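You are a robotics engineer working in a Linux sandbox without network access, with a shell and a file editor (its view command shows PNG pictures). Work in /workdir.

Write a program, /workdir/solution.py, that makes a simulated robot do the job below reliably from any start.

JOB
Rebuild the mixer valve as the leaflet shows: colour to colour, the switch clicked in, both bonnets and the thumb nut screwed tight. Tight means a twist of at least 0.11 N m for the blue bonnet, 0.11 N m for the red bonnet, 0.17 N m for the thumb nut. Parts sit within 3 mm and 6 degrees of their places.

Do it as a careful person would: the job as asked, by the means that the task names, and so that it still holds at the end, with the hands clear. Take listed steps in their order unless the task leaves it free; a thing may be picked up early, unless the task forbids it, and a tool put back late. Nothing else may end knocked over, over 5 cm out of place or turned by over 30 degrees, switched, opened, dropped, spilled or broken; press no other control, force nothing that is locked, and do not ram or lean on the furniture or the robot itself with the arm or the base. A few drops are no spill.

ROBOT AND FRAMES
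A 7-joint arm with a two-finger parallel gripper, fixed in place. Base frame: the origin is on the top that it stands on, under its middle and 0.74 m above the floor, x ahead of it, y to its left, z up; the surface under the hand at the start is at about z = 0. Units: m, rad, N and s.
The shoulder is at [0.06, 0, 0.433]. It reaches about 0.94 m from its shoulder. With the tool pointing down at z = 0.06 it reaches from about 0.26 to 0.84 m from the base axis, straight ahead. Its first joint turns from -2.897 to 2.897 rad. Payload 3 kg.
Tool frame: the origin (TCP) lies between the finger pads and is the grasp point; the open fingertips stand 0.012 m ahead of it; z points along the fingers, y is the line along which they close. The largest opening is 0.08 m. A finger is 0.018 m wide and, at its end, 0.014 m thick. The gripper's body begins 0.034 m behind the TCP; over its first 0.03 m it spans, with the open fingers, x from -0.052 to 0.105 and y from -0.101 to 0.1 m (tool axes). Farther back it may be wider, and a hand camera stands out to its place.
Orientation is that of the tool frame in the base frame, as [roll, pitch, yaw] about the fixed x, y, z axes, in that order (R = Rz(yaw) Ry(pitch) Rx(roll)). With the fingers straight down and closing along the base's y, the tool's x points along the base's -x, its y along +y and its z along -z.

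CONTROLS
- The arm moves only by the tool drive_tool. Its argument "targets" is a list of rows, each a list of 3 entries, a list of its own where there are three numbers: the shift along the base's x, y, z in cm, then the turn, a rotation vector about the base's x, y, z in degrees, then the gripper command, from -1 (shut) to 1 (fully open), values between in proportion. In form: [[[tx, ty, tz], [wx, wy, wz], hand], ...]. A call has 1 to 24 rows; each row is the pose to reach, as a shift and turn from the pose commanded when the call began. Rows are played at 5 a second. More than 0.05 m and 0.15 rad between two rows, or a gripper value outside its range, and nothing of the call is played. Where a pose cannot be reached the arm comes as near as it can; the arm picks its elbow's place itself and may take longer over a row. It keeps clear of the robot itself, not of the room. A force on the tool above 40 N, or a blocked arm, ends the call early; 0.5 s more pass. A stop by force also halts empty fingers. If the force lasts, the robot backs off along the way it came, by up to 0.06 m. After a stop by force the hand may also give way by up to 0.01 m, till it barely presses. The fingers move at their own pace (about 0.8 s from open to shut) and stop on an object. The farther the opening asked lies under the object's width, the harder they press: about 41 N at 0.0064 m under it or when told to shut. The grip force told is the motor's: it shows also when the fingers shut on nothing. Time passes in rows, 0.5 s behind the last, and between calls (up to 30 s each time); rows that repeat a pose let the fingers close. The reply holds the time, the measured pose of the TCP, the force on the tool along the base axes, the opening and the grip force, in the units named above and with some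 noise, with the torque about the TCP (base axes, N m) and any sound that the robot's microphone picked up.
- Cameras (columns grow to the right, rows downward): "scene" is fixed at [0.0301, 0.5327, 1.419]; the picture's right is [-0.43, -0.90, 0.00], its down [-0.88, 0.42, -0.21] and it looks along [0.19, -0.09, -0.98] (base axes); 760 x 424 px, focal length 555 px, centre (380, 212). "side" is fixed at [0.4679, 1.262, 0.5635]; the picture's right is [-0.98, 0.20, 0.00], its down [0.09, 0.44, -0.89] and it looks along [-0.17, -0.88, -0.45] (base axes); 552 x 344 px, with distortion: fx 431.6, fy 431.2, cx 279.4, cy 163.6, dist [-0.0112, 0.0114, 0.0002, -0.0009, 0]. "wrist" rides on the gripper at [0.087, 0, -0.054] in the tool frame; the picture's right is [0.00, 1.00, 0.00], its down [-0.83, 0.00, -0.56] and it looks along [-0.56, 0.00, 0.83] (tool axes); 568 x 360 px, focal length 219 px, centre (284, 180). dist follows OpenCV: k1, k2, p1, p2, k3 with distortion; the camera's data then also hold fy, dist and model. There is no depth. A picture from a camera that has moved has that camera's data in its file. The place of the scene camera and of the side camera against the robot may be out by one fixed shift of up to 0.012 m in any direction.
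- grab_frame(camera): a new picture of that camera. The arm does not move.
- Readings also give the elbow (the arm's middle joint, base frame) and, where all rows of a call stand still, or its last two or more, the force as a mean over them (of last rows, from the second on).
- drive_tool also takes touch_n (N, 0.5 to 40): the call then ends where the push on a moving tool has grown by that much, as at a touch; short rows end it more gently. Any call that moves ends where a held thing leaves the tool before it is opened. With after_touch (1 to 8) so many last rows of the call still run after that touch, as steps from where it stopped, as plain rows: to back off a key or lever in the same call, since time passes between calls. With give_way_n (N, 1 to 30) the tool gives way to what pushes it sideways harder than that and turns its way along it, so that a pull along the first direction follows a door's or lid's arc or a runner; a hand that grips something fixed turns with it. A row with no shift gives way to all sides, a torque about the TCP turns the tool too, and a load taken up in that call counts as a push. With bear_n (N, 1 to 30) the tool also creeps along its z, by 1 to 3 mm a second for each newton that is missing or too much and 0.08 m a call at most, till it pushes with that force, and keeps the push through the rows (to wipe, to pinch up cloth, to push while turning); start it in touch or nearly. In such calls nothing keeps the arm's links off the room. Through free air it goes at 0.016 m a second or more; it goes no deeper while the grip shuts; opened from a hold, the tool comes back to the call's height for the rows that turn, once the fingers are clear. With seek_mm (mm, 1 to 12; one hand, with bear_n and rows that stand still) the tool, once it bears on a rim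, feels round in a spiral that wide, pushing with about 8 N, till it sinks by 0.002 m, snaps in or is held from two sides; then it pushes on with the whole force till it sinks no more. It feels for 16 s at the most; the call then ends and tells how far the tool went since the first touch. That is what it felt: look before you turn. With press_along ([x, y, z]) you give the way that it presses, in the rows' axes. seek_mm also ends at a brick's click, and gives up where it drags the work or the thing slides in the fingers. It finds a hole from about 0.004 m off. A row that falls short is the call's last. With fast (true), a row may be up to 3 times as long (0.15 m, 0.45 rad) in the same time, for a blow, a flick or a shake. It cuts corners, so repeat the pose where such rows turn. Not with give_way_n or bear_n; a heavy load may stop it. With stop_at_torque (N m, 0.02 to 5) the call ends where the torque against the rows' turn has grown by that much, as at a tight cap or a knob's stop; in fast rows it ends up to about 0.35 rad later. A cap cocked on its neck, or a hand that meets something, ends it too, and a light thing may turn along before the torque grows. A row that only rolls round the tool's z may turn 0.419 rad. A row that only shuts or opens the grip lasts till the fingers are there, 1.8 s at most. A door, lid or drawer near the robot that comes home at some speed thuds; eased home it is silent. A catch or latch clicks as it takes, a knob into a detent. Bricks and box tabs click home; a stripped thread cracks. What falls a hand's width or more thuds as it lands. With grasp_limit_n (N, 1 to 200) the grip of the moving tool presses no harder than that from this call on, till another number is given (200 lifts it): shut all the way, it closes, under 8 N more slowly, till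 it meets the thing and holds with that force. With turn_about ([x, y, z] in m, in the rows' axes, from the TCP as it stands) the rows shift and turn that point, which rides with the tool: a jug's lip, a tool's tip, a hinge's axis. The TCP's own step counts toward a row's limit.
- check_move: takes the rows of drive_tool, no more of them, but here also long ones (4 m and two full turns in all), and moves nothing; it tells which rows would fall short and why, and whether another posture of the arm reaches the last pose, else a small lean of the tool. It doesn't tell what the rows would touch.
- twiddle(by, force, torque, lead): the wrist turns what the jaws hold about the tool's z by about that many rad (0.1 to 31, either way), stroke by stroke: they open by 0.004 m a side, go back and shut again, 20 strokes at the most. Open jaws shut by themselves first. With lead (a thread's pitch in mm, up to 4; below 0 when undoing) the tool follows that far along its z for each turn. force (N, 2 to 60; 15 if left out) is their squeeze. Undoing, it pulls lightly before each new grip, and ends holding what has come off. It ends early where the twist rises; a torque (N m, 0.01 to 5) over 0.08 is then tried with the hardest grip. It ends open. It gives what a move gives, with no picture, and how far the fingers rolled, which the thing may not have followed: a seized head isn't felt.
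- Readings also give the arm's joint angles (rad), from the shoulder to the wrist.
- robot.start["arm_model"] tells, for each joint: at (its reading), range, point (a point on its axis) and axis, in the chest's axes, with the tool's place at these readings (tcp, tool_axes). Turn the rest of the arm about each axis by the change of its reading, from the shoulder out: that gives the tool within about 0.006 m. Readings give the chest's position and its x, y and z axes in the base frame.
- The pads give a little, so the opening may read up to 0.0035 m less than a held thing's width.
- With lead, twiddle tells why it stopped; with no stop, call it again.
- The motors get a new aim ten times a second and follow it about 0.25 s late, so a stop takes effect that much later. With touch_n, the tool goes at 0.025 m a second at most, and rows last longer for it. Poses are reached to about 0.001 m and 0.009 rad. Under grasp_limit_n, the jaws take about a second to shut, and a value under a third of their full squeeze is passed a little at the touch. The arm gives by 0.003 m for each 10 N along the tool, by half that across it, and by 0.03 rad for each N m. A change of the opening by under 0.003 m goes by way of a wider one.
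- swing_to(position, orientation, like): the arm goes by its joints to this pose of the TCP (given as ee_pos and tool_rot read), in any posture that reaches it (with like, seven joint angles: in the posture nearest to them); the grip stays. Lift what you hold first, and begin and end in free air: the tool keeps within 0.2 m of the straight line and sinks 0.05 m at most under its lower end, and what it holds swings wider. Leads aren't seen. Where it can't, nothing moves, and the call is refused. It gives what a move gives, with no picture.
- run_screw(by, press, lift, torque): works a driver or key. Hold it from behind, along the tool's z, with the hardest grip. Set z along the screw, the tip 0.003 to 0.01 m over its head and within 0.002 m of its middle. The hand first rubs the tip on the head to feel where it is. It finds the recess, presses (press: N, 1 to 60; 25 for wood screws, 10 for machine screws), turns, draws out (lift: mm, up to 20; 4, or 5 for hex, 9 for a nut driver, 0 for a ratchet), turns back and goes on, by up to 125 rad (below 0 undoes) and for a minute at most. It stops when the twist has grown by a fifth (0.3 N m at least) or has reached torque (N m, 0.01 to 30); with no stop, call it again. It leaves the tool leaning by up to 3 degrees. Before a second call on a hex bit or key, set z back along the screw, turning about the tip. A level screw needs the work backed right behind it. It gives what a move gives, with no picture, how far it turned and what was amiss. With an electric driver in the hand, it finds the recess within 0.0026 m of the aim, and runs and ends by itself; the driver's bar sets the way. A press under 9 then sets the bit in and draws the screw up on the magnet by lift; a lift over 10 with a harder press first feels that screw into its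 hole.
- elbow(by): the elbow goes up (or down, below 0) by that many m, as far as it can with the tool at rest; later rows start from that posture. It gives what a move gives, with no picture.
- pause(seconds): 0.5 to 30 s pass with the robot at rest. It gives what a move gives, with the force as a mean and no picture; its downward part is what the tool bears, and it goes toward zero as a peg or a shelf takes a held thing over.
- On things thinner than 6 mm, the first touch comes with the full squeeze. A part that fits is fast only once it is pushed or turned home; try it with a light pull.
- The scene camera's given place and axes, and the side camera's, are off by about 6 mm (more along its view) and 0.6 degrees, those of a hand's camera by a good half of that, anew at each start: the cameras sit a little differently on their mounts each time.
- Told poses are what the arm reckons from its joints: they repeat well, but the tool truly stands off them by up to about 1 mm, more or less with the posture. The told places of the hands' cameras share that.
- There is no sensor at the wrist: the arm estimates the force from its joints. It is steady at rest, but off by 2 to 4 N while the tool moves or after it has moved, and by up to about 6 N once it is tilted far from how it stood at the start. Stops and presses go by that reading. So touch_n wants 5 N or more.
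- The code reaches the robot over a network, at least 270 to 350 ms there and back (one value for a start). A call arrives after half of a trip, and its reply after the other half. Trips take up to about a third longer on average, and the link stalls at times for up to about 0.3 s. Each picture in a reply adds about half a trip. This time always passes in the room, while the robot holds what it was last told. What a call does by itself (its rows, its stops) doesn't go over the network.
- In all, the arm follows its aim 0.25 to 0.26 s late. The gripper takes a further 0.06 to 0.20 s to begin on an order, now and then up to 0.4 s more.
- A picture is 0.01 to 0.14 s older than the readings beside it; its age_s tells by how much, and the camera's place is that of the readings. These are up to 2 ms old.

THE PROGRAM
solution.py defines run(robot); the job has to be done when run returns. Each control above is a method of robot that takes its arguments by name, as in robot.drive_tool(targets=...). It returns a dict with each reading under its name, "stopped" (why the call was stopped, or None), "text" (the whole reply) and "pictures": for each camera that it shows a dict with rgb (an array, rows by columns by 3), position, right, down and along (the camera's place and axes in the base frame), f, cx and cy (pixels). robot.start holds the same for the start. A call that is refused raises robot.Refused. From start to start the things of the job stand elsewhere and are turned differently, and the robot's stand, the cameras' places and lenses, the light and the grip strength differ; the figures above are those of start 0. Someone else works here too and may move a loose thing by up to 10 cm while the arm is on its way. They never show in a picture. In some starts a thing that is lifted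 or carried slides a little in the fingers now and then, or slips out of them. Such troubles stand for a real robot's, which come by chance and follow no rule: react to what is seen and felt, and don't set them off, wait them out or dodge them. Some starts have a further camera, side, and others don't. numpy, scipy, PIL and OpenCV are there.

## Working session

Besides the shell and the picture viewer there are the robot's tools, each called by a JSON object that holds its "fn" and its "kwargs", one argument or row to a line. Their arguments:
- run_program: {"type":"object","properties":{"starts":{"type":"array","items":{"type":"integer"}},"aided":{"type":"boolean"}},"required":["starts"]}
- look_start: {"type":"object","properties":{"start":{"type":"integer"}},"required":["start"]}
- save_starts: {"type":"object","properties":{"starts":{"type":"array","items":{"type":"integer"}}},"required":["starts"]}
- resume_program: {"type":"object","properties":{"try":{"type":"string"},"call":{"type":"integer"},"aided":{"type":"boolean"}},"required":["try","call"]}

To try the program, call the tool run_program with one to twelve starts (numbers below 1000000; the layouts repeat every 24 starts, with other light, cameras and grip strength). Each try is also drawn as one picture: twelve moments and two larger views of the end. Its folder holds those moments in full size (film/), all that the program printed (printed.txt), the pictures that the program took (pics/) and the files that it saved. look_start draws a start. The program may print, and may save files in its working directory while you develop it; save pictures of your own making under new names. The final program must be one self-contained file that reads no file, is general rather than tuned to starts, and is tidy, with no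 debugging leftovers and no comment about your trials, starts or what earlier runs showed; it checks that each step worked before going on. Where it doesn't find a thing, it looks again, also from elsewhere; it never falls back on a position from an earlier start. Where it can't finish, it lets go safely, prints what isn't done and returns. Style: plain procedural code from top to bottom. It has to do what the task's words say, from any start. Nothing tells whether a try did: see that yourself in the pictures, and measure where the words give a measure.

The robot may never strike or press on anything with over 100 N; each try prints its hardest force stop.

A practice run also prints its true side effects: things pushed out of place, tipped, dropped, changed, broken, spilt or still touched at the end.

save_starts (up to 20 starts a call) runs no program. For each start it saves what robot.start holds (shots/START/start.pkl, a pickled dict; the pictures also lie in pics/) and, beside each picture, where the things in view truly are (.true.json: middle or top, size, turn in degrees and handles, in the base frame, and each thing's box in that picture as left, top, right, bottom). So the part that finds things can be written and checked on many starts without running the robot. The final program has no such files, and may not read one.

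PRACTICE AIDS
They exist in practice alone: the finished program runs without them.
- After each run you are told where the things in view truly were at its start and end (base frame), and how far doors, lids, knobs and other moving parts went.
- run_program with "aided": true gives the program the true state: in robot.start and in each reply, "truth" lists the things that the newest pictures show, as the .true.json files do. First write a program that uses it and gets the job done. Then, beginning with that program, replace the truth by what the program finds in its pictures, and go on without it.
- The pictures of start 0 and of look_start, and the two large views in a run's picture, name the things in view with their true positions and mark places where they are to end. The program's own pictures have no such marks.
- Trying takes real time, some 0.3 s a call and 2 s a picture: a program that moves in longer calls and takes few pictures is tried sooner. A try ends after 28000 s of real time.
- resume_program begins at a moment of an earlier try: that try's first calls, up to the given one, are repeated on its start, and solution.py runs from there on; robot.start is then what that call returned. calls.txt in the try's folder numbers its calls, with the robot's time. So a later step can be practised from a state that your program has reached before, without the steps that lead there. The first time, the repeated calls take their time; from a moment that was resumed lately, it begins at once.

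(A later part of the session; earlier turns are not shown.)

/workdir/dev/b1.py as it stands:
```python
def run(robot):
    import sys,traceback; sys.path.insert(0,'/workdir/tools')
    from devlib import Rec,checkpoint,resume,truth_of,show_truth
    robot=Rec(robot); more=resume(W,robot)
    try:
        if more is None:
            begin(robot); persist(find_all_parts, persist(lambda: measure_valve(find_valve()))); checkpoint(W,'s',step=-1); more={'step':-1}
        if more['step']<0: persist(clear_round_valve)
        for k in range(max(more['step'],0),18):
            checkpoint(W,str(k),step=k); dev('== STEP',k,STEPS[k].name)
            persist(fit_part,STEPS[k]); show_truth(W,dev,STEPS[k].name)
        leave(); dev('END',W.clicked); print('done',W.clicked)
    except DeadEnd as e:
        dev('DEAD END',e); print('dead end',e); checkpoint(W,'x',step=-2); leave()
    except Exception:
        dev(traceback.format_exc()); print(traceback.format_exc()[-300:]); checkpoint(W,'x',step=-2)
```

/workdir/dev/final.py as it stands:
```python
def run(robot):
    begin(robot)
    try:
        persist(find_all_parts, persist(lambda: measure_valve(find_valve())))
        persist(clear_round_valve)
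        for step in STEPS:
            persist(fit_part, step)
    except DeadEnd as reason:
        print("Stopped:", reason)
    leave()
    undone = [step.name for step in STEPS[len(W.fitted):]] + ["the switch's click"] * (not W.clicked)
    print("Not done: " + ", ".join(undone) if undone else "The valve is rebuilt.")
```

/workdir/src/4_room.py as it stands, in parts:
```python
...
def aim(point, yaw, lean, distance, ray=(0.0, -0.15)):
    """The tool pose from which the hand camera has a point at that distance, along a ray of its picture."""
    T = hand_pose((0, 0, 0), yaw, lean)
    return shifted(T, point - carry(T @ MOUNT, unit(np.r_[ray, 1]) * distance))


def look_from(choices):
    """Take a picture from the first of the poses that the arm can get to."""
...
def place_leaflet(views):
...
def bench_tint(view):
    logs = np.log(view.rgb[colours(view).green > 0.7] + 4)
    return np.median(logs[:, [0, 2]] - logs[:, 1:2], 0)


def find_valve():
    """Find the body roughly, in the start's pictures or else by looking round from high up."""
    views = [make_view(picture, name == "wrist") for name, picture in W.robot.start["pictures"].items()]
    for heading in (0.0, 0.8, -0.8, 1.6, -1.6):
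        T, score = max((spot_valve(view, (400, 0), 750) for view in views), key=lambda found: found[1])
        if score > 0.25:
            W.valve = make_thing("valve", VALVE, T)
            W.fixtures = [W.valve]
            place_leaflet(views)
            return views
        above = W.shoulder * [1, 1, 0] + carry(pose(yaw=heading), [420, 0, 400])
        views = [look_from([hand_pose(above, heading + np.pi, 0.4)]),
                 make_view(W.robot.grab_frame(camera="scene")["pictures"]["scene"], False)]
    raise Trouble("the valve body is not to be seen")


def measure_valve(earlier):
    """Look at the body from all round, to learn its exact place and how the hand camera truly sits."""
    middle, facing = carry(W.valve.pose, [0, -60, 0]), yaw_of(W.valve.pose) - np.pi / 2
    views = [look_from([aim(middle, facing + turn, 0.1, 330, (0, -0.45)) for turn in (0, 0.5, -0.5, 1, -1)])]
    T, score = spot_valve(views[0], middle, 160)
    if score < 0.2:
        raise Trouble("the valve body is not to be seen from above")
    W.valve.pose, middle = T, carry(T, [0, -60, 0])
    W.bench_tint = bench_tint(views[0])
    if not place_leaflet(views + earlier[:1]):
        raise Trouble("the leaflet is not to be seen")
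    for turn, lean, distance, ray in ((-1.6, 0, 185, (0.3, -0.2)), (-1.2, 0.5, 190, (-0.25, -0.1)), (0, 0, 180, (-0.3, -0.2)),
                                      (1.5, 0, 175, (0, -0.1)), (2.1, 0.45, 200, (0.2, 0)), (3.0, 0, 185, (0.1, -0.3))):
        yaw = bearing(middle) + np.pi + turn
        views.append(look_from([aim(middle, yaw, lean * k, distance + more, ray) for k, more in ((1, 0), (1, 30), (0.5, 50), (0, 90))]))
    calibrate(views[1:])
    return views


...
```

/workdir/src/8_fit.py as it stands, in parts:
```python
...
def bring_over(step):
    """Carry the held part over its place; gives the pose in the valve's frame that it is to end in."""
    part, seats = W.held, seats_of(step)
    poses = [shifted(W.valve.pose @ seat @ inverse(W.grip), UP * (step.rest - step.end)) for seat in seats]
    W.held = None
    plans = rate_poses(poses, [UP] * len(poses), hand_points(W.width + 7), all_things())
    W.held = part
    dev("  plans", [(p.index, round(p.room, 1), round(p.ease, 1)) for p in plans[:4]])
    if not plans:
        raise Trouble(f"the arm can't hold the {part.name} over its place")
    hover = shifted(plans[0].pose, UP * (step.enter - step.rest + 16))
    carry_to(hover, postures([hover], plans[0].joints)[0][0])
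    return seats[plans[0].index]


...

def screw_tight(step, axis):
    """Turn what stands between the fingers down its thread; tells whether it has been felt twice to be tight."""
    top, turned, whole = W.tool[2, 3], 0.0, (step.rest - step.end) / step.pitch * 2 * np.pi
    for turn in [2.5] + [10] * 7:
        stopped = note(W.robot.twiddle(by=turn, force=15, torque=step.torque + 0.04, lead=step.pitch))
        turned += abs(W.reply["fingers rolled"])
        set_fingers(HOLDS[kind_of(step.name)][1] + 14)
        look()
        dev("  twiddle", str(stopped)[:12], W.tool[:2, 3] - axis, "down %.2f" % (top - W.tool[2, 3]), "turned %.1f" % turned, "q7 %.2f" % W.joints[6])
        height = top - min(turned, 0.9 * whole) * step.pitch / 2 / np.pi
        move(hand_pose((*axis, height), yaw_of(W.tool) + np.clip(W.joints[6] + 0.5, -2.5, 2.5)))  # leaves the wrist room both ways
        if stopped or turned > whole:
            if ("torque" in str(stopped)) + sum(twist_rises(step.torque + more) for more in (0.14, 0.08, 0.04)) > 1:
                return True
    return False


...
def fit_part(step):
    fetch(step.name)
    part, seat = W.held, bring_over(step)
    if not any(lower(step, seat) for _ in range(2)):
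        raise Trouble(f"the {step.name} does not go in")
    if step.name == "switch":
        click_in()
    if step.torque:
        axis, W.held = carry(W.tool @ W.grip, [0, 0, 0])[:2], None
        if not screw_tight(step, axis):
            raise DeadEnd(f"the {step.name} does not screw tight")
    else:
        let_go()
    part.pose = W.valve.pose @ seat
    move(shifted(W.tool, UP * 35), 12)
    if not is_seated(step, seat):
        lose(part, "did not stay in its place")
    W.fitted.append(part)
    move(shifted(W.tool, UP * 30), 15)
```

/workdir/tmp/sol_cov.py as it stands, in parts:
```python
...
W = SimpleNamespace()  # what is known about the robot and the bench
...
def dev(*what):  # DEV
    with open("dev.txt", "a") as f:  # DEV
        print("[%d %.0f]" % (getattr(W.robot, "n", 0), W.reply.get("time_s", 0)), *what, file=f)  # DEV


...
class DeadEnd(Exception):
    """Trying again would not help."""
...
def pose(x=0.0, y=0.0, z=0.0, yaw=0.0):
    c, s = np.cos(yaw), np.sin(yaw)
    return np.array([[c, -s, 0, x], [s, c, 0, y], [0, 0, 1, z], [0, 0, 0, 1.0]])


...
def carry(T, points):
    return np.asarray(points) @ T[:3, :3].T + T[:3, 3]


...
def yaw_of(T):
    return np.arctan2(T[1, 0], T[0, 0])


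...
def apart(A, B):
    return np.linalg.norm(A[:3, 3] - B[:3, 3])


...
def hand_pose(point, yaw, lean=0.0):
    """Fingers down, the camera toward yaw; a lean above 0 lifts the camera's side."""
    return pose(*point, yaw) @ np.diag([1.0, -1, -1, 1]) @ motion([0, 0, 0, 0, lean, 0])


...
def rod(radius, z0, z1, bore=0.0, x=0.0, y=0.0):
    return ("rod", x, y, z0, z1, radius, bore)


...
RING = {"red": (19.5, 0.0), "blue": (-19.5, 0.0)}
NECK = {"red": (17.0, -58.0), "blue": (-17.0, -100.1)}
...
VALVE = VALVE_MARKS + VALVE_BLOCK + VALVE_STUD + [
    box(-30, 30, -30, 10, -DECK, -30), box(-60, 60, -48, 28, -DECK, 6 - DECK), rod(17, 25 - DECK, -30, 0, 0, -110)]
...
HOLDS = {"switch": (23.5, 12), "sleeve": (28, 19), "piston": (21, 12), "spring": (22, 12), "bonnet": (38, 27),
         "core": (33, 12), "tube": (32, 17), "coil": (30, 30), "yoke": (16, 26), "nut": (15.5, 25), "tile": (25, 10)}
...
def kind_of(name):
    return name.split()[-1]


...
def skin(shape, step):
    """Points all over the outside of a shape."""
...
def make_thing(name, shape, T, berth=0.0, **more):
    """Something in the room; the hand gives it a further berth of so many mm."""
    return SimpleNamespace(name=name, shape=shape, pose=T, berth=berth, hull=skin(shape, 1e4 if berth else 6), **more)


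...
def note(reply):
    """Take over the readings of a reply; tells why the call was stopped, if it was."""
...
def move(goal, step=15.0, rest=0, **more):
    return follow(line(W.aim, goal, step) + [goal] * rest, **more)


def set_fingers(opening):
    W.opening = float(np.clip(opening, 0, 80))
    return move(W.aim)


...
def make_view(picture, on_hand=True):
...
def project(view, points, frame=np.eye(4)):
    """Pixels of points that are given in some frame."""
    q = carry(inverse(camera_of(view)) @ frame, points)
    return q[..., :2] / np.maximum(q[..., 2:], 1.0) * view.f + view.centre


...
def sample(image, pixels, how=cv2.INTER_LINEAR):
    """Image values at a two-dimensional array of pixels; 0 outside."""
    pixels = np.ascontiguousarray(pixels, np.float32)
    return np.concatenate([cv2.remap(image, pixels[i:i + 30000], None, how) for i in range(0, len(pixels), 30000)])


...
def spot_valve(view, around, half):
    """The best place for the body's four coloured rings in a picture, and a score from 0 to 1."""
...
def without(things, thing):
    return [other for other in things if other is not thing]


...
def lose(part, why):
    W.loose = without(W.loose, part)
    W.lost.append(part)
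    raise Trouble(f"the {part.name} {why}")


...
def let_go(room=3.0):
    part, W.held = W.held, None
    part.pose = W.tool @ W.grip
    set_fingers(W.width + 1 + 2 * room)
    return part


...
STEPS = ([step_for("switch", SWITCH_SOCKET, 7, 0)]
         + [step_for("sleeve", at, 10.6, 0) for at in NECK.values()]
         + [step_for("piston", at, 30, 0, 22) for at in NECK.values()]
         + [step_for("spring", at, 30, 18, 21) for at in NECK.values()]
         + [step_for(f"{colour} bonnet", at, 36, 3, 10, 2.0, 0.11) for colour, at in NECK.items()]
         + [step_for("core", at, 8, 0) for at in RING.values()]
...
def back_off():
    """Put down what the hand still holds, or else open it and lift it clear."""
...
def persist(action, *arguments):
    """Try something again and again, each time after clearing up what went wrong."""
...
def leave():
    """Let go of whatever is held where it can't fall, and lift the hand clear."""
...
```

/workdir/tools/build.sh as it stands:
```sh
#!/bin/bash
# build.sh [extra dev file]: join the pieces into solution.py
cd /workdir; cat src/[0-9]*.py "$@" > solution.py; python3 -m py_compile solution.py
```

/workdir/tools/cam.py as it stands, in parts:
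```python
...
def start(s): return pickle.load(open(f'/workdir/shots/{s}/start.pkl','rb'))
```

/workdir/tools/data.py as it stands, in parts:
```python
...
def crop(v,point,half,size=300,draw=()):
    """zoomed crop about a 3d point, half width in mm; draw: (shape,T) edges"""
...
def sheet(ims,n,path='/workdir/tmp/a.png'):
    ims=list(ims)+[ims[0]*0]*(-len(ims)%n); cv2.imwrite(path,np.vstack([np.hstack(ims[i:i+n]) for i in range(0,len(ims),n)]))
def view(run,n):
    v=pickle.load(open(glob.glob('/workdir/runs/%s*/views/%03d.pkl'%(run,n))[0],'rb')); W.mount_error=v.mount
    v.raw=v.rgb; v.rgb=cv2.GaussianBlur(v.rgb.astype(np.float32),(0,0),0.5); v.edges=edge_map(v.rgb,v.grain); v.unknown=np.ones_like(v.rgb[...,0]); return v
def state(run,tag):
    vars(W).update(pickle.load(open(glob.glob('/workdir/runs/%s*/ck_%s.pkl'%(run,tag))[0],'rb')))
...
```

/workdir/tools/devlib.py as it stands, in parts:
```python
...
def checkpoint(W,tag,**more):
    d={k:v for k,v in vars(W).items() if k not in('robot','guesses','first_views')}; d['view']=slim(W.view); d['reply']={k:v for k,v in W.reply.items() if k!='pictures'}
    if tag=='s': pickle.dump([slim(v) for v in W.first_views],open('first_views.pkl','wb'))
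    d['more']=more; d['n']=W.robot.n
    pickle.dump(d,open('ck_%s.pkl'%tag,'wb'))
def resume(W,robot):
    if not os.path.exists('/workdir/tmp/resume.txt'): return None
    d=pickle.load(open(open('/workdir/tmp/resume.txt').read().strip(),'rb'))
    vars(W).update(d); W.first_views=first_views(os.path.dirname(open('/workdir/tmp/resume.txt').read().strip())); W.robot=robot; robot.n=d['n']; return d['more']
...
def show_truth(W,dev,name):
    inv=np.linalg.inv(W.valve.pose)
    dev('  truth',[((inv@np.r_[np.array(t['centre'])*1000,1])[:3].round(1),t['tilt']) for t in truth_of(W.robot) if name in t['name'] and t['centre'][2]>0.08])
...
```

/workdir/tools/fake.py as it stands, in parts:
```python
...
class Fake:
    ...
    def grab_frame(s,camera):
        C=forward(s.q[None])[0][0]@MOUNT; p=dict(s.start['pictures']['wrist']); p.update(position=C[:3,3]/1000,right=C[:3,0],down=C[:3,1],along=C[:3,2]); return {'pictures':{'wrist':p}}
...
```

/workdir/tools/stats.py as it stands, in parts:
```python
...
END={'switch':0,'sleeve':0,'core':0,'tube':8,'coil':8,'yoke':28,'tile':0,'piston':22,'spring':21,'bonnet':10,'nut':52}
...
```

View /workdir/tmp/a.png

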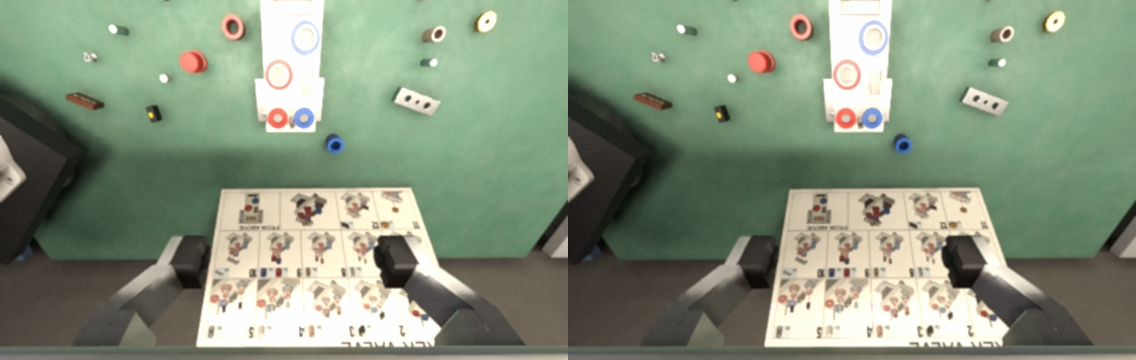

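```bash
cd /workdir && cat > tmp/t36.py <<'EOF'
import sys; sys.path.insert(0,'/workdir/tools')
from data import *
ims=[]
for d in sorted(glob.glob('runs/02[1-9]_*/ck_s.pkl')):
    run=d.split('/')[1]
    try: state(run,'s')
    except Exception as e: continue
    ids=sorted(int(f.split('/')[-1][:-4]) for f in glob.glob('runs/%s/views/*.pkl'%run))
    if not ids or ids[0]>5: continue
    sc=[]
    for n in ids[:7]:
        v=view(run,n); T,s=spot_valve(v,carry(W.valve.pose,[0,-60,0]),160); sc.append('%.2f%s'%(s,'!' if apart(T,W.valve.pose)>12 else ' '))
    v=view(run,ids[0]); px=lambda x,y,z:sample(v.rgb,project(v,skin([rod(x,z,z,0,*y)],2),W.valve.pose)[None])[0].mean(0).round()
    print(run,' '.join(sc),px(16,NECK['red'],0),px(16,NECK['blue'],0),px(11,RING['red'],7),px(3,(20,-110),0))
    if run=='027_start49': ims=[crop(view(run,n),carry(W.valve.pose,[0,-60,0]),110,330) for n in ids[:8]]
sheet(ims,4)
EOF
python3 tmp/t36.py
```

```text
021_start1 0.66  0.68  0.68  0.66  0.64  0.69  0.74  [205. 187. 190.] [208. 219. 236.] [166.  91.  92.] [255. 255. 255.]
021_start2 0.69  0.73  0.73  0.69  0.70  0.78  0.79  [186. 136. 124.] [157. 163. 178.] [162.  72.  63.] [228. 226. 213.]
021_start3 0.65  0.72  0.74  0.71  0.76  0.77  0.79  [181. 119. 115.] [132. 141. 179.] [170.  63.  59.] [243. 238. 234.]
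021_start4 0.71  0.76  0.76  0.70  0.72  0.79  0.80  [166. 101.  94.] [105. 112. 142.] [163.  58.  52.] [219. 208. 198.]
021_start5 0.76  0.73  0.79  0.73  0.75  0.78  0.82  [154.  91.  92.] [120. 143. 196.] [151.  59.  58.] [254. 255. 254.]
021_start6 0.61  0.67  0.71  0.67  0.74  0.73  0.76  [176. 123. 116.] [137. 145. 175.] [147.  60.  54.] [244. 237. 228.]
023_start10 0.82  0.74  0.82  0.73  0.73  0.80  0.82  [141. 115. 122.] [139. 146. 173.] [119.  61.  64.] [199. 200. 211.]
023_start11 0.71  0.75  0.75  0.73  0.73  0.79  0.80  [205. 145. 139.] [174. 182. 210.] [191.  84.  78.] [250. 250. 243.]
023_start12 0.78  0.76  0.80  0.72  0.76  0.81  0.83  [161. 114. 111.] [115. 132. 169.] [136.  55.  52.] [222. 227. 224.]
023_start7 0.70  0.75  0.79  0.75  0.76  0.78  0.81  [193. 166. 162.] [172. 179. 195.] [159.  92.  89.] [234. 235. 231.]
023_start8 0.65  0.71  0.67  0.67  0.72  0.75  0.77  [183. 135. 120.] [166. 170. 180.] [148.  62.  52.] [252. 244. 223.]
023_start9 0.60  0.68  0.61  0.63  0.62  0.67  0.71  [209. 185. 172.] [191. 186. 183.] [166. 110. 101.] [235. 225. 211.]
024_start13 0.73  0.75  0.74  0.71  0.76  0.82  0.82  [168. 123. 111.] [159. 155. 159.] [142.  68.  59.] [227. 215. 199.]
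024_start14 0.56  0.72  0.62  0.66  0.69  0.73  0.76  [191. 146. 129.] [180. 171. 169.] [167.  86.  74.] [229. 221. 209.]
024_start15 0.72  0.69  0.73  0.71  0.74  0.75  0.77  [207. 150. 143.] [169. 176. 202.] [209.  80.  73.] [254. 253. 248.]
024_start16 0.67  0.75  0.73  0.69  0.73  0.78  0.80  [206. 125. 111.] [183. 187. 208.] [206.  77.  65.] [254. 254. 254.]
026_start17 0.69  0.75  0.76  0.71  0.76  0.77  0.77  [174. 147. 146.] [163. 171. 192.] [131.  68.  65.] [206. 211. 212.]
026_start18 0.70  0.74  0.78  0.70  0.71  0.78  0.79  [185. 159. 152.] [182. 192. 206.] [150.  93.  88.] [249. 253. 249.]
026_start19 0.71  0.71  0.74  0.69  0.75  0.77  0.78  [212. 165. 164.] [198. 206. 230.] [185.  88.  85.] [249. 248. 249.]
026_start20 0.63  0.65  0.63  0.68  0.66  0.67  0.68  [183. 160. 154.] [173. 179. 188.] [153.  71.  65.] [220. 224. 218.]
026_start21 0.73  0.74  0.77  0.70  0.71  0.79  0.80  [173. 118. 117.] [125. 144. 187.] [173.  64.  62.] [237. 242. 242.]
026_start22 0.70  0.74  0.75  0.69  0.75  0.79  0.78  [218. 182. 172.] [207. 210. 225.] [168.  81.  74.] [255. 255. 254.]
026_start23 0.79  0.73  0.76  0.70  0.69  0.80  0.79  [188. 146. 139.] [169. 177. 194.] [146.  64.  59.] [249. 247. 238.]
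026_start48 0.63  0.70  0.71  0.68  0.72  0.73  0.76  [211. 158. 145.] [194. 194. 208.] [177.  73.  64.] [255. 255. 252.]
027_start19 0.71  0.71  0.75  0.68  0.75  0.77  0.78  [211. 165. 163.] [198. 205. 229.] [185.  94.  91.] [249. 248. 249.]
027_start20 0.63  0.66  0.64  0.67  0.66  0.67  0.67  [183. 160. 154.] [170. 177. 187.] [155.  71.  66.] [222. 225. 219.]
027_start21 0.73  0.74  0.77  0.70  0.71  0.79  0.81  [171. 117. 116.] [127. 145. 186.] [173.  65.  62.] [237. 241. 242.]
027_start48 0.64  0.71  0.71  0.69  0.72  0.72  0.75  [213. 159. 145.] [192. 193. 207.] [176.  73.  63.] [255. 255. 251.]
027_start49 0.07  0.31  0.68  0.57  0.62  0.61  0.67  [251. 230. 220.] [242. 247. 252.] [248. 171. 156.] [254. 254. 254.]
027_start50 0.75  0.77  0.78  0.75  0.76  0.83  0.82  [184. 109. 104.] [128. 141. 184.] [190.  70.  64.] [238. 236. 235.]
027_start51 0.68  0.78  0.78  0.77  0.75  0.83  0.81  [235. 217. 217.] [221. 229. 240.] [202. 152. 151.] [255. 255. 255.]
027_start52 0.70  0.75  0.78  0.73  0.72  0.79  0.81  [186. 128. 124.] [161. 169. 198.] [176.  81.  77.] [245. 244. 240.]
```

View /workdir/tmp/a.png

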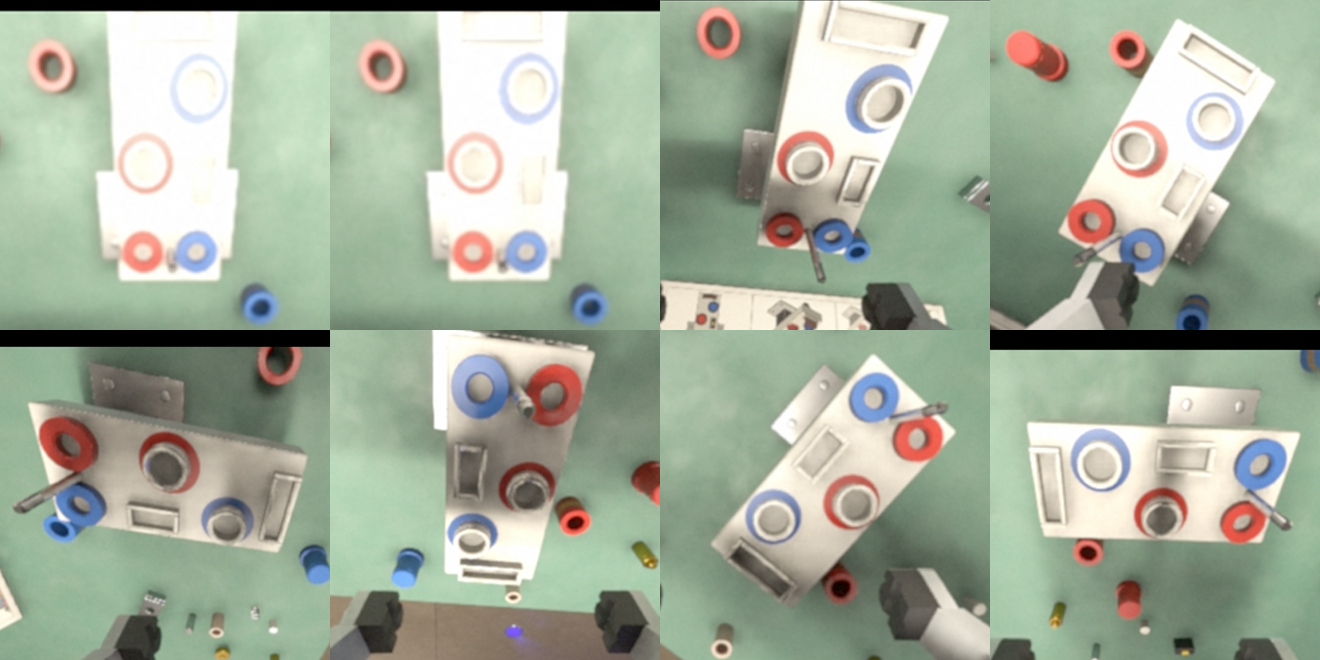

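```bash
cd /workdir && python3 - <<'EOF'
def sub(path,old,new):
    s=open(path).read(); assert s.count(old)==1,(path,old[:50],s.count(old)); open(path,'w').write(s.replace(old,new))
s=open('src/4_room.py').read()
a=s.index('def find_valve'); b=s.index('    for turn, lean, distance, ray in ((-1.6')
s=s[:a]+'''def look_down_on_valve():
    """A picture from above that shows the body where it is thought to be, or None; glare may spoil any one picture."""
    middle, facing = carry(W.valve.pose, [0, -60, 0]), yaw_of(W.valve.pose) - np.pi / 2
    for ray in ((0, -0.45), (0.4, -0.25), (-0.4, -0.25)):
        view = look_from([aim(middle, facing + turn, 0.1, 330, ray) for turn in (0, 0.5, -0.5, 1, -1)])
        T, score = spot_valve(view, middle, 160)
        if score > 0.3:
            W.valve.pose, W.bench_tint = T, bench_tint(view)
            return view
    return None


def find_valve():
    """Find the body and the leaflet roughly, in the start's pictures or else by looking round from high up."""
    views = [make_view(picture, name == "wrist") for name, picture in W.robot.start["pictures"].items()]
    for heading in (0.0, 0.8, -0.8, 1.6, -1.6, 0.0):
        T, score = max((spot_valve(view, (400, 0), 750) for view in views), key=lambda found: found[1])
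        if score > 0.25:
            W.valve = make_thing("valve", VALVE, T)
            W.fixtures = [W.valve]
            place_leaflet(views)
            if (view := look_down_on_valve()) and place_leaflet([view, views[0]]):
                return view
        above = W.shoulder * [1, 1, 0] + carry(pose(yaw=heading), [420, 0, 400])
        views = [look_from([hand_pose(above, heading + np.pi, 0.4)]),
                 make_view(W.robot.grab_frame(camera="scene")["pictures"]["scene"], False)]
    raise DeadEnd("the valve body and its leaflet are not to be seen")


def measure_valve():
    """Look at the body from all round, to learn its exact place and how the hand camera truly sits."""
    views = [find_valve()]
    middle = carry(W.valve.pose, [0, -60, 0])
'''+s[b:]
open('src/4_room.py','w').write(s)
for f in ('dev/final.py','dev/b1.py'): sub(f,'persist(lambda: measure_valve(find_valve()))','persist(measure_valve)')
sub('src/8_fit.py','''def screw_tight(step, axis):
    """Turn what stands between the fingers down its thread; tells whether it has been felt twice to be tight."""
''','''def screw_tight(step):
    """Turn the held part down its thread; tells whether it has been felt twice to be tight."""
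    part, W.held = W.held, None
    part.pose, width = W.tool @ W.grip, W.width
''')
sub('src/8_fit.py','''        set_fingers(HOLDS[kind_of(step.name)][1] + 14)
''','''        gone = "nothing" in str(stopped) or W.width < width - 5
        set_fingers(HOLDS[kind_of(step.name)][1] + 14)
        if gone:
            lose(part, "came off its thread")
''')
sub('src/8_fit.py','W.tool[:2, 3] - axis,','W.tool[:2, 3] - part.pose[:2, 3],')
sub('src/8_fit.py','''        move(hand_pose((*axis, height), yaw_of(W.tool) + np.clip(W.joints[6] + 0.5, -2.5, 2.5)))  # leaves the wrist room both ways
''','''        yaw = yaw_of(W.tool) + np.clip(W.joints[6] + 0.5, -2.5, 2.5)  # leaves the wrist room both ways
        move(hand_pose((*part.pose[:2, 3], height), yaw))
''')
sub('src/8_fit.py','''    if step.torque:
        axis, W.held = carry(W.tool @ W.grip, [0, 0, 0])[:2], None
        if not screw_tight(step, axis):
            raise DeadEnd(f"the {step.name} does not screw tight")
    else:
        let_go()
''','''    if not step.torque:
        let_go()
    elif not screw_tight(step):
        raise DeadEnd(f"the {step.name} does not screw tight")
''')
sub('src/8_fit.py','''    W.held = part
    dev("  plans"''','''    W.held = part
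    if step.torque:  # the wrist should have room to start the thread before the fingers first open
        plans.sort(key=lambda plan: 2.5 * (plan.joints[6] > -0.7) - plan.ease)
    dev("  plans"''')
EOF
grep -n "twiddle" runs/027_start*/dev.txt | grep -v "turned [1-9][0-9]" | cut -c1-120 | head -30; sed -n '/def measure_valve/,/^def calibrate/p' src/4_room.py
```

```text
runs/027_start19/dev.txt:143:[206 409]   twiddle None [-0.04  0.33] down 1.14 turned 2.5 q7 -0.93
runs/027_start19/dev.txt:168:[245 551]   twiddle None [-1.07  0.04] down 0.38 turned 2.5 q7 1.56
runs/027_start19/dev.txt:316:[431 962]   twiddle None [0.32 0.39] down 0.02 turned 2.5 q7 -0.04
runs/027_start20/dev.txt:149:[276 540]   twiddle None [1.1  0.59] down 1.07 turned 2.5 q7 1.90
runs/027_start20/dev.txt:176:[319 687]   twiddle None [-0.79  0.37] down 1.02 turned 2.5 q7 1.96
runs/027_start20/dev.txt:347:[581 1245]   twiddle None [ 0.59 -0.04] down 0.30 turned 2.5 q7 0.35
runs/027_start21/dev.txt:145:[233 462]   twiddle None [0.2  0.44] down 1.26 turned 2.5 q7 0.24
runs/027_start21/dev.txt:170:[273 607]   twiddle None [-0.18  0.08] down 1.01 turned 2.5 q7 -0.56
runs/027_start21/dev.txt:321:[459 1034]   twiddle the grip shu [0.48 0.73] down -0.04 turned 2.4 q7 0.24
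runs/027_start21/dev.txt:327:[475 1063]   twiddle the jaws are [-0.02 -0.05] down 0.15 turned 2.4 q7 -0.42
runs/027_start21/dev.txt:333:[491 1090]   twiddle the jaws are [-0.06  0.33] down 0.28 turned 2.4 q7 -0.51
runs/027_start21/dev.txt:339:[507 1118]   twiddle the jaws are [-0.33  0.04] down 0.38 turned 2.4 q7 -0.51
runs/027_start21/dev.txt:344:[523 1145]   twiddle the jaws are [0.25 0.1 ] down 0.04 turned 2.4 q7 -0.52
runs/027_start21/dev.txt:349:[539 1171]   twiddle the force on [ 0.23 -0.03] down 0.24 turned 2.4 q7 -0.53
runs/027_start21/dev.txt:354:[555 1198]   twiddle the jaws are [ 0.59 -0.33] down -0.36 turned 2.4 q7 -0.50
runs/027_start21/dev.txt:360:[571 1224]   twiddle the force on [-0.62  0.31] down 0.55 turned 2.4 q7 -0.52
runs/027_start48/dev.txt:168:[249 513]   twiddle None [ 0.19 -0.19] down 1.14 turned 2.5 q7 -0.01
runs/027_start48/dev.txt:195:[289 658]   twiddle None [0.76 0.55] down 1.10 turned 2.5 q7 -0.34
runs/027_start48/dev.txt:398:[648 1413]   twiddle None [0.61 0.87] down 0.95 turned 2.5 q7 -0.56
runs/027_start49/dev.txt:142:[249 484]   twiddle None [-0.12  0.18] down 0.90 turned 2.5 q7 0.65
runs/027_start49/dev.txt:167:[288 632]   twiddle None [-0.36  0.5 ] down 0.50 turned 2.5 q7 0.48
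runs/027_start49/dev.txt:317:[475 1046]   twiddle None [0.54 0.52] down 0.76 turned 2.5 q7 0.83
runs/027_start50/dev.txt:153:[231 452]   twiddle None [-0.26  0.36] down 0.91 turned 2.5 q7 1.69
runs/027_start50/dev.txt:178:[270 603]   twiddle None [-0.81  0.4 ] down 0.95 turned 2.5 q7 1.46
runs/027_start50/dev.txt:336:[468 1035]   twiddle None [1.72 0.14] down -1.43 turned 2.5 q7 0.50
runs/027_start51/dev.txt:148:[226 427]   twiddle None [-0.73 -0.34] down 1.00 turned 2.5 q7 1.42
runs/027_start51/dev.txt:173:[265 570]   twiddle None [-0.53 -0.83] down 1.30 turned 2.5 q7 1.62
runs/027_start51/dev.txt:329:[464 1006]   twiddle None [-0.02 -0.8 ] down 0.41 turned 2.5 q7 1.64
runs/027_start52/dev.txt:147:[242 476]   twiddle None [-0.22 -0.49] down 0.74 turned 2.5 q7 -0.42
runs/027_start52/dev.txt:172:[282 616]   twiddle None [-0.07  0.8 ] down 0.72 turned 2.5 q7 1.57
def measure_valve():
    """Look at the body from all round, to learn its exact place and how the hand camera truly sits."""
    views = [find_valve()]
    middle = carry(W.valve.pose, [0, -60, 0])
    for turn, lean, distance, ray in ((-1.6, 0, 185, (0.3, -0.2)), (-1.2, 0.5, 190, (-0.25, -0.1)), (0, 0, 180, (-0.3, -0.2)),
                                      (1.5, 0, 175, (0, -0.1)), (2.1, 0.45, 200, (0.2, 0)), (3.0, 0, 185, (0.1, -0.3))):
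        yaw = bearing(middle) + np.pi + turn
        views.append(look_from([aim(middle, yaw, lean * k, distance + more, ray) for k, more in ((1, 0), (1, 30), (0.5, 50), (0, 90))]))
    calibrate(views[1:])
    return views


def calibrate(views):
```

```bash
cd /workdir && python3 tools/stats.py 027 | cut -c1-200; cat > dev/d1.py <<'EOF'
def run(robot):
    import sys,traceback; sys.path.insert(0,'/workdir/tools')
    from devlib import Rec,checkpoint,resume,truth_of,show_truth
    robot=Rec(robot); more=resume(W,robot); robot.n=457
    try:
        note(robot.start); part=[p for p in W.loose if p.name=='nut'][0]; part.pose=W.valve.pose@pose(0,0,52)
        dev(robot.start['text'][:600])
        set_fingers(39); W.loose=without(W.loose,part); W.lost.append(part); back_off()
        for k in range(16,18):
            dev('== STEP',k,STEPS[k].name)
            persist(fit_part,STEPS[k]); show_truth(W,dev,STEPS[k].name)
        leave(); dev('END',W.clicked); print('done',W.clicked)
    except DeadEnd as e:
        dev('DEAD END',e); print('dead end',e); checkpoint(W,'x',step=-2); leave()
    except Exception:
        dev(traceback.format_exc()); print(traceback.format_exc()[-300:]); checkpoint(W,'x',step=-2)
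EOF
echo /workdir/runs/027_start21/ck_16.pkl > tmp/resume.txt; tools/build.sh dev/d1.py
```

```text
switch n=8 seeks 0 touch 2.3..3.4 | seat z -1.6..1.1 tilt 5.5 xy 0.5 match [0.47 0.62] | hand [0.03 0.21 0.73] [0.36 0.54]
sleeve n=16 seeks 2 touch -0.9..10.5 | seat z -1.8..0.2 tilt 3.8 xy 0.6 match [0.62 0.71] | hand [0.06 0.18 0.69] [0.46 0.64]
piston n=16 seeks 0 touch -0.5..0.9 | seat z -2.5..-0.3 tilt 1.5 xy 0.2 match [0.1  0.84] | hand [0.01 0.19 0.24] [0.41 0.58]
spring n=16 seeks 3 touch -1.2..9.3 | seat z -1.6..0.6 tilt 5.5 xy 0.3 match [0.5  0.72] | hand [0.03 0.29 0.68] [0.41 0.6 ]
bonnet n=16 seeks 2 touch -2.0..9.3 | seat z -2.9..2.0 tilt 5.9 xy 1.3 match [0.4  0.59] | hand [0.1  0.36 0.87] [0.34 0.52]
core   n=16 seeks 9 touch -0.6..8.1 | seat z -3.1..-0.1 tilt 6.5 xy 0.6 match [0.54 0.69] | hand [0.02 0.34 0.3 ] [0.47 0.67]
tube   n=16 seeks 0 touch -1.2..0.5 | seat z -3.5..0.4 tilt 7.4 xy 0.9 match [0.51 0.63] | hand [0.04 0.25 0.51] [0.4  0.51]
coil   n=16 seeks 0 touch -1.1..-0.0 | seat z -1.6..-0.1 tilt 3.9 xy 1.3 match [0.58 0.69] | hand [0.09 0.28 0.4 ] [0.48 0.54]
yoke   n=8 seeks 0 touch -0.6..-0.1 | seat z -1.7..-0.2 tilt 1.8 xy 1.2 match [0.62 0.7 ] | hand [0.36 0.12 0.44] [0.57 0.68]
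nut    n=7 seeks 0 touch -1.6..-0.2 | seat z -1.5..-0.8 tilt 4.1 xy 0.4 match [0.74 0.76] | hand [0.07 0.13 0.37] [0.52 0.58]
tile   n=7 seeks 3 touch -1.0..7.6 | seat z -1.2..-0.1 tilt 3.0 xy 0.6 match [0.6  0.75] | hand [0.06 0.3  0.66] [0.51 0.63]
```

{"fn": "resume_program", "kwargs": {
  "try": "027_start21",
  "call": 457,
  "aided": true
}}

```text
start 21: the program ran to its end; ended at 1536 s after 175 calls; force stops 0; side effects: none; picture: runs/028_start21/film.png
truly, at the start (base frame, m): ceramic sleeve middle [0.256, -0.536, 0.015], turned 126.0 degrees; white piston middle [0.284, -0.629, 0.009], turned 79.0 degrees; flow spring middle [0.183, -0.733, 0.009], turned 60.0 degrees; steel core middle [0.224, -0.643, 0.015], turned 56.0 degrees; brass tube middle [0.325, -0.624, 0.019], turned 61.0 degrees; blue coil middle [0.097, -0.501, 0.016], turned 54.0 degrees; ceramic sleeve middle [0.353, -0.354, 0.015], turned 119.0 degrees; white piston middle [0.276, -0.279, 0.009], turned 124.0 degrees; flow spring middle [0.234, -0.103, 0.009], turned 80.0 degrees; steel core middle [0.263, -0.144, 0.015], turned 63.0 degrees; brass tube middle [0.146, -0.23, 0.019], turned 114.0 degrees; red coil middle [0.23, -0.328, 0.016], turned 62.0 degrees; steel yoke middle [0.138, -0.65, 0.009], turned 83.0 degrees; cola tile middle [0.202, -0.183, 0.014], turned 105.0 degrees; blue bonnet middle [0.161, -0.522, 0.02], turned 61.0 degrees; red bonnet middle [0.13, -0.284, 0.02], turned 78.0 degrees
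truly, at the end (base frame, m): ceramic sleeve middle [0.222, -0.417, 0.105], turned 155.0 degrees; white piston middle [0.223, -0.417, 0.099], turned 48.0 degrees; flow spring middle [0.18, -0.382, 0.117], turned 91.0 degrees; steel core middle [0.114, -0.131, 0.006], turned -28.0 degrees; brass tube middle [0.09, -0.3, 0.014], turned 47.0 degrees; blue coil middle [0.146, -0.398, 0.105], turned -33.0 degrees; ceramic sleeve middle [0.18, -0.383, 0.105], turned 119.0 degrees; white piston middle [0.179, -0.383, 0.099], turned 122.0 degrees; flow spring middle [0.222, -0.418, 0.117], turned -101.0 degrees; steel core middle [0.132, -0.416, 0.104], turned 135.0 degrees; brass tube middle [0.148, -0.395, 0.104], turned 147.0 degrees; red coil middle [0.083, -0.286, 0.015], turned 25.0 degrees; steel yoke middle [0.123, -0.401, 0.111], turned -119.0 degrees; cola tile middle [0.202, -0.183, 0.014], turned 105.0 degrees; blue bonnet middle [0.222, -0.417, 0.113], turned 95.0 degrees; red bonnet middle [0.18, -0.383, 0.113], turned 54.0 degrees
Trouble: the nut came off its thread
dead end the nut is not to be found
```

```bash
cd /workdir && rm tmp/resume.txt; cut -c1-260 runs/028_start21/dev.txt; cat runs/028_start21/printed.txt | head
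```

```text
[457 1033]     ! None the grip shut on nothing
[457 1033] time_s: 1032.9
ee_pos: [0.1227, -0.3999, 0.1569]
tool_rot: [-3.142, -0.002, 1.238]
contact_force: [-0.3, 0.9, -2.0]
mean force: [-0.25, 0.82, -1.9]
ft_torque: [0.02, 0.17, -0.12]
grip_width: 0.0
grip_force: 12.1
joint angles: [-1.026, 0.253, -0.314, 2.679, 0.344, 0.237, 0.239]
elbow: [0.1179, -0.1461, 0.7191]
chest position: [0.0, -0.0001, 0.4331]
chest axes: [[1.0, 0.0, 0.0], [0.0, 1.0, 0.0], [0.0, 0.0, 1.0]]
fingers rolled: 2.443
strokes: 2
stopped: the grip shut on nothing
[461 1040] == STEP 16 nut
[481 1072]   found [('nut', array([  43.53, -464.84,   14.17]), array([ 0.,  0., -1.]), 0.2)] knocked [] missing [] [(0.2, 'nut', array([  44., -465.,   14.]), array([ 0.,  0., -1.])), (0.5, 'nut', array([  44., -465.,   -4.]), array([0., 0., 1.])), (0.6, 'nut
[481 1072] restage nut [(6.0, 6.7, array([-1.58,  0.57, -0.01,  2.42,  0.23,  0.15,  1.43]), array([ 0.03, -0.  , -1.  ]), array([ 0.,  0., -1.]))]
[485 1094]   there nut [-0.04 -0.06 -0.01] match 0.56 doubt 5.0
[488 1099]   between [-0.03  0.23 -0.78] z 14.08 match 0.54
[489 1101]   shut 23.8 32.9 [-0.5  0.7 -0.8]
[490 1101]   in hand [-0.01 -0.01  0.02] match 0.50 foot [ 0.17 -0.01 -0.59] axis [-2.36 -0.  ]
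[490 1101]   carry [78. 78. 78. 64. 64. 64. 63. 63. 52.]
[491 1106]   carried [0.49 0.26 0.22] [ 0.04  0.   -0.03 -0.    0.07  0.01 -0.05]
[493 1111]   down False [ 0.17 -0.11  0.22] [ 0.5 -0.1  2.7]
[506 1131]   found [('nut', array([  92.39, -565.04,   -3.28]), array([0., 0., 1.]), 0.3)] knocked [] missing [] [(0.3, 'nut', array([  92., -565.,   -3.]), array([0., 0., 1.])), (0.3, 'nut', array([  92., -565.,   -3.]), array([0., 0., 1.])), (0.4, 'nut', arr
[509 1137]   there nut [-0.24 -0.86 -0.02] match 0.61 doubt 8.8
[512 1142]   between [0.29 0.4  0.14] z -3.31 match 0.59
[513 1144]   shut 23.8 33.1 [ 0.3 -0.3 -1.3]
[514 1144]   in hand [-0.09 -0.04  0.  ] match 0.64 foot [ 0.17 -0.04 15.55] axis [0.18 0.  ]
[514 1144]   plans [(9, 10.8, 10.6), (8, 10.5, 10.6), (7, 9.5, 10.5), (6, 9.5, 10.3)]
[514 1144]   carry [ 77.  77.  77.  77.  77. 107. 107. 167. 167. 177. 177. 177. 176.]
[515 1150]   carried [-0.27 -0.17 -0.4 ] [-0.03  0.    0.03 -0.   -0.02  0.    0.01]
[516 1150]   in hand [-0.01 -0.09  0.03] match 0.62 foot [ 0.16 -0.13 15.59] axis [0.18 0.  ]
[516 1150]   valve [-0.29 -0.3  -0.15 -0.03] match 0.53
[518 1154]   lower nut False [-0.25  0.12 46.01] [ 0.6  0.5 -0.9]
[521 1164]   twiddle None [0.05 0.08] down 0.57 turned 2.5 q7 -0.82
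[525 1208]   twiddle None [-0.13  0.26] down 2.92 turned 12.5 q7 -0.06
[529 1253]   twiddle None [-0.66  0.3 ] down 2.77 turned 22.5 q7 0.06
[533 1308]   twiddle None [0.14 0.7 ] down 3.76 turned 32.5 q7 -0.73
[535 1355]     ! thud the grip shut on nothing
[536 1356] TROUBLE the nut came off its thread
[562 1394]   found [] knocked [] missing ['nut'] [(65.6, 'nut', array([  82., -395.,   13.]), array([ 0.96, -0.28,  0.  ])), (76.2, 'nut', array([  97., -394.,   13.]), array([-1.  , -0.01,  0.  ])), (77.1, 'nut', array([  97., -301.,   13.]), array([-0.75, -0
[577 1420]   found [] knocked [] missing ['nut'] [(40.2, 'nut', array([ 119., -136.,   12.]), array([-0.97,  0.23,  0.  ])), (52.7, 'nut', array([ 103., -303.,   12.]), array([-1.  ,  0.02,  0.  ])), (63.6, 'nut', array([  86., -301.,   12.]), array([ 0.99, -0
[605 1474]   found [] knocked [] missing ['nut'] [(53.6, 'nut', array([ 112., -128.,   12.]), array([ 0.86, -0.52,  0.  ])), (56.3, 'nut', array([ 111., -130.,   12.]), array([ 0.83, -0.56,  0.  ])), (62.2, 'nut', array([  99., -274.,   12.]), array([-0.9 , -0
[629 1526]   found [] knocked [] missing ['nut'] [(41.4, 'nut', array([  87., -304.,   13.]), array([1.  , 0.05, 0.  ])), (44.7, 'nut', array([  86., -304.,   13.]), array([ 1.  , -0.01,  0.  ])), (63.3, 'nut', array([  97., -305.,    0.]), array([0., 0., 1.])
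[629 1526] DEAD END the nut is not to be found
Trouble: the nut came off its thread
dead end the nut is not to be found
```

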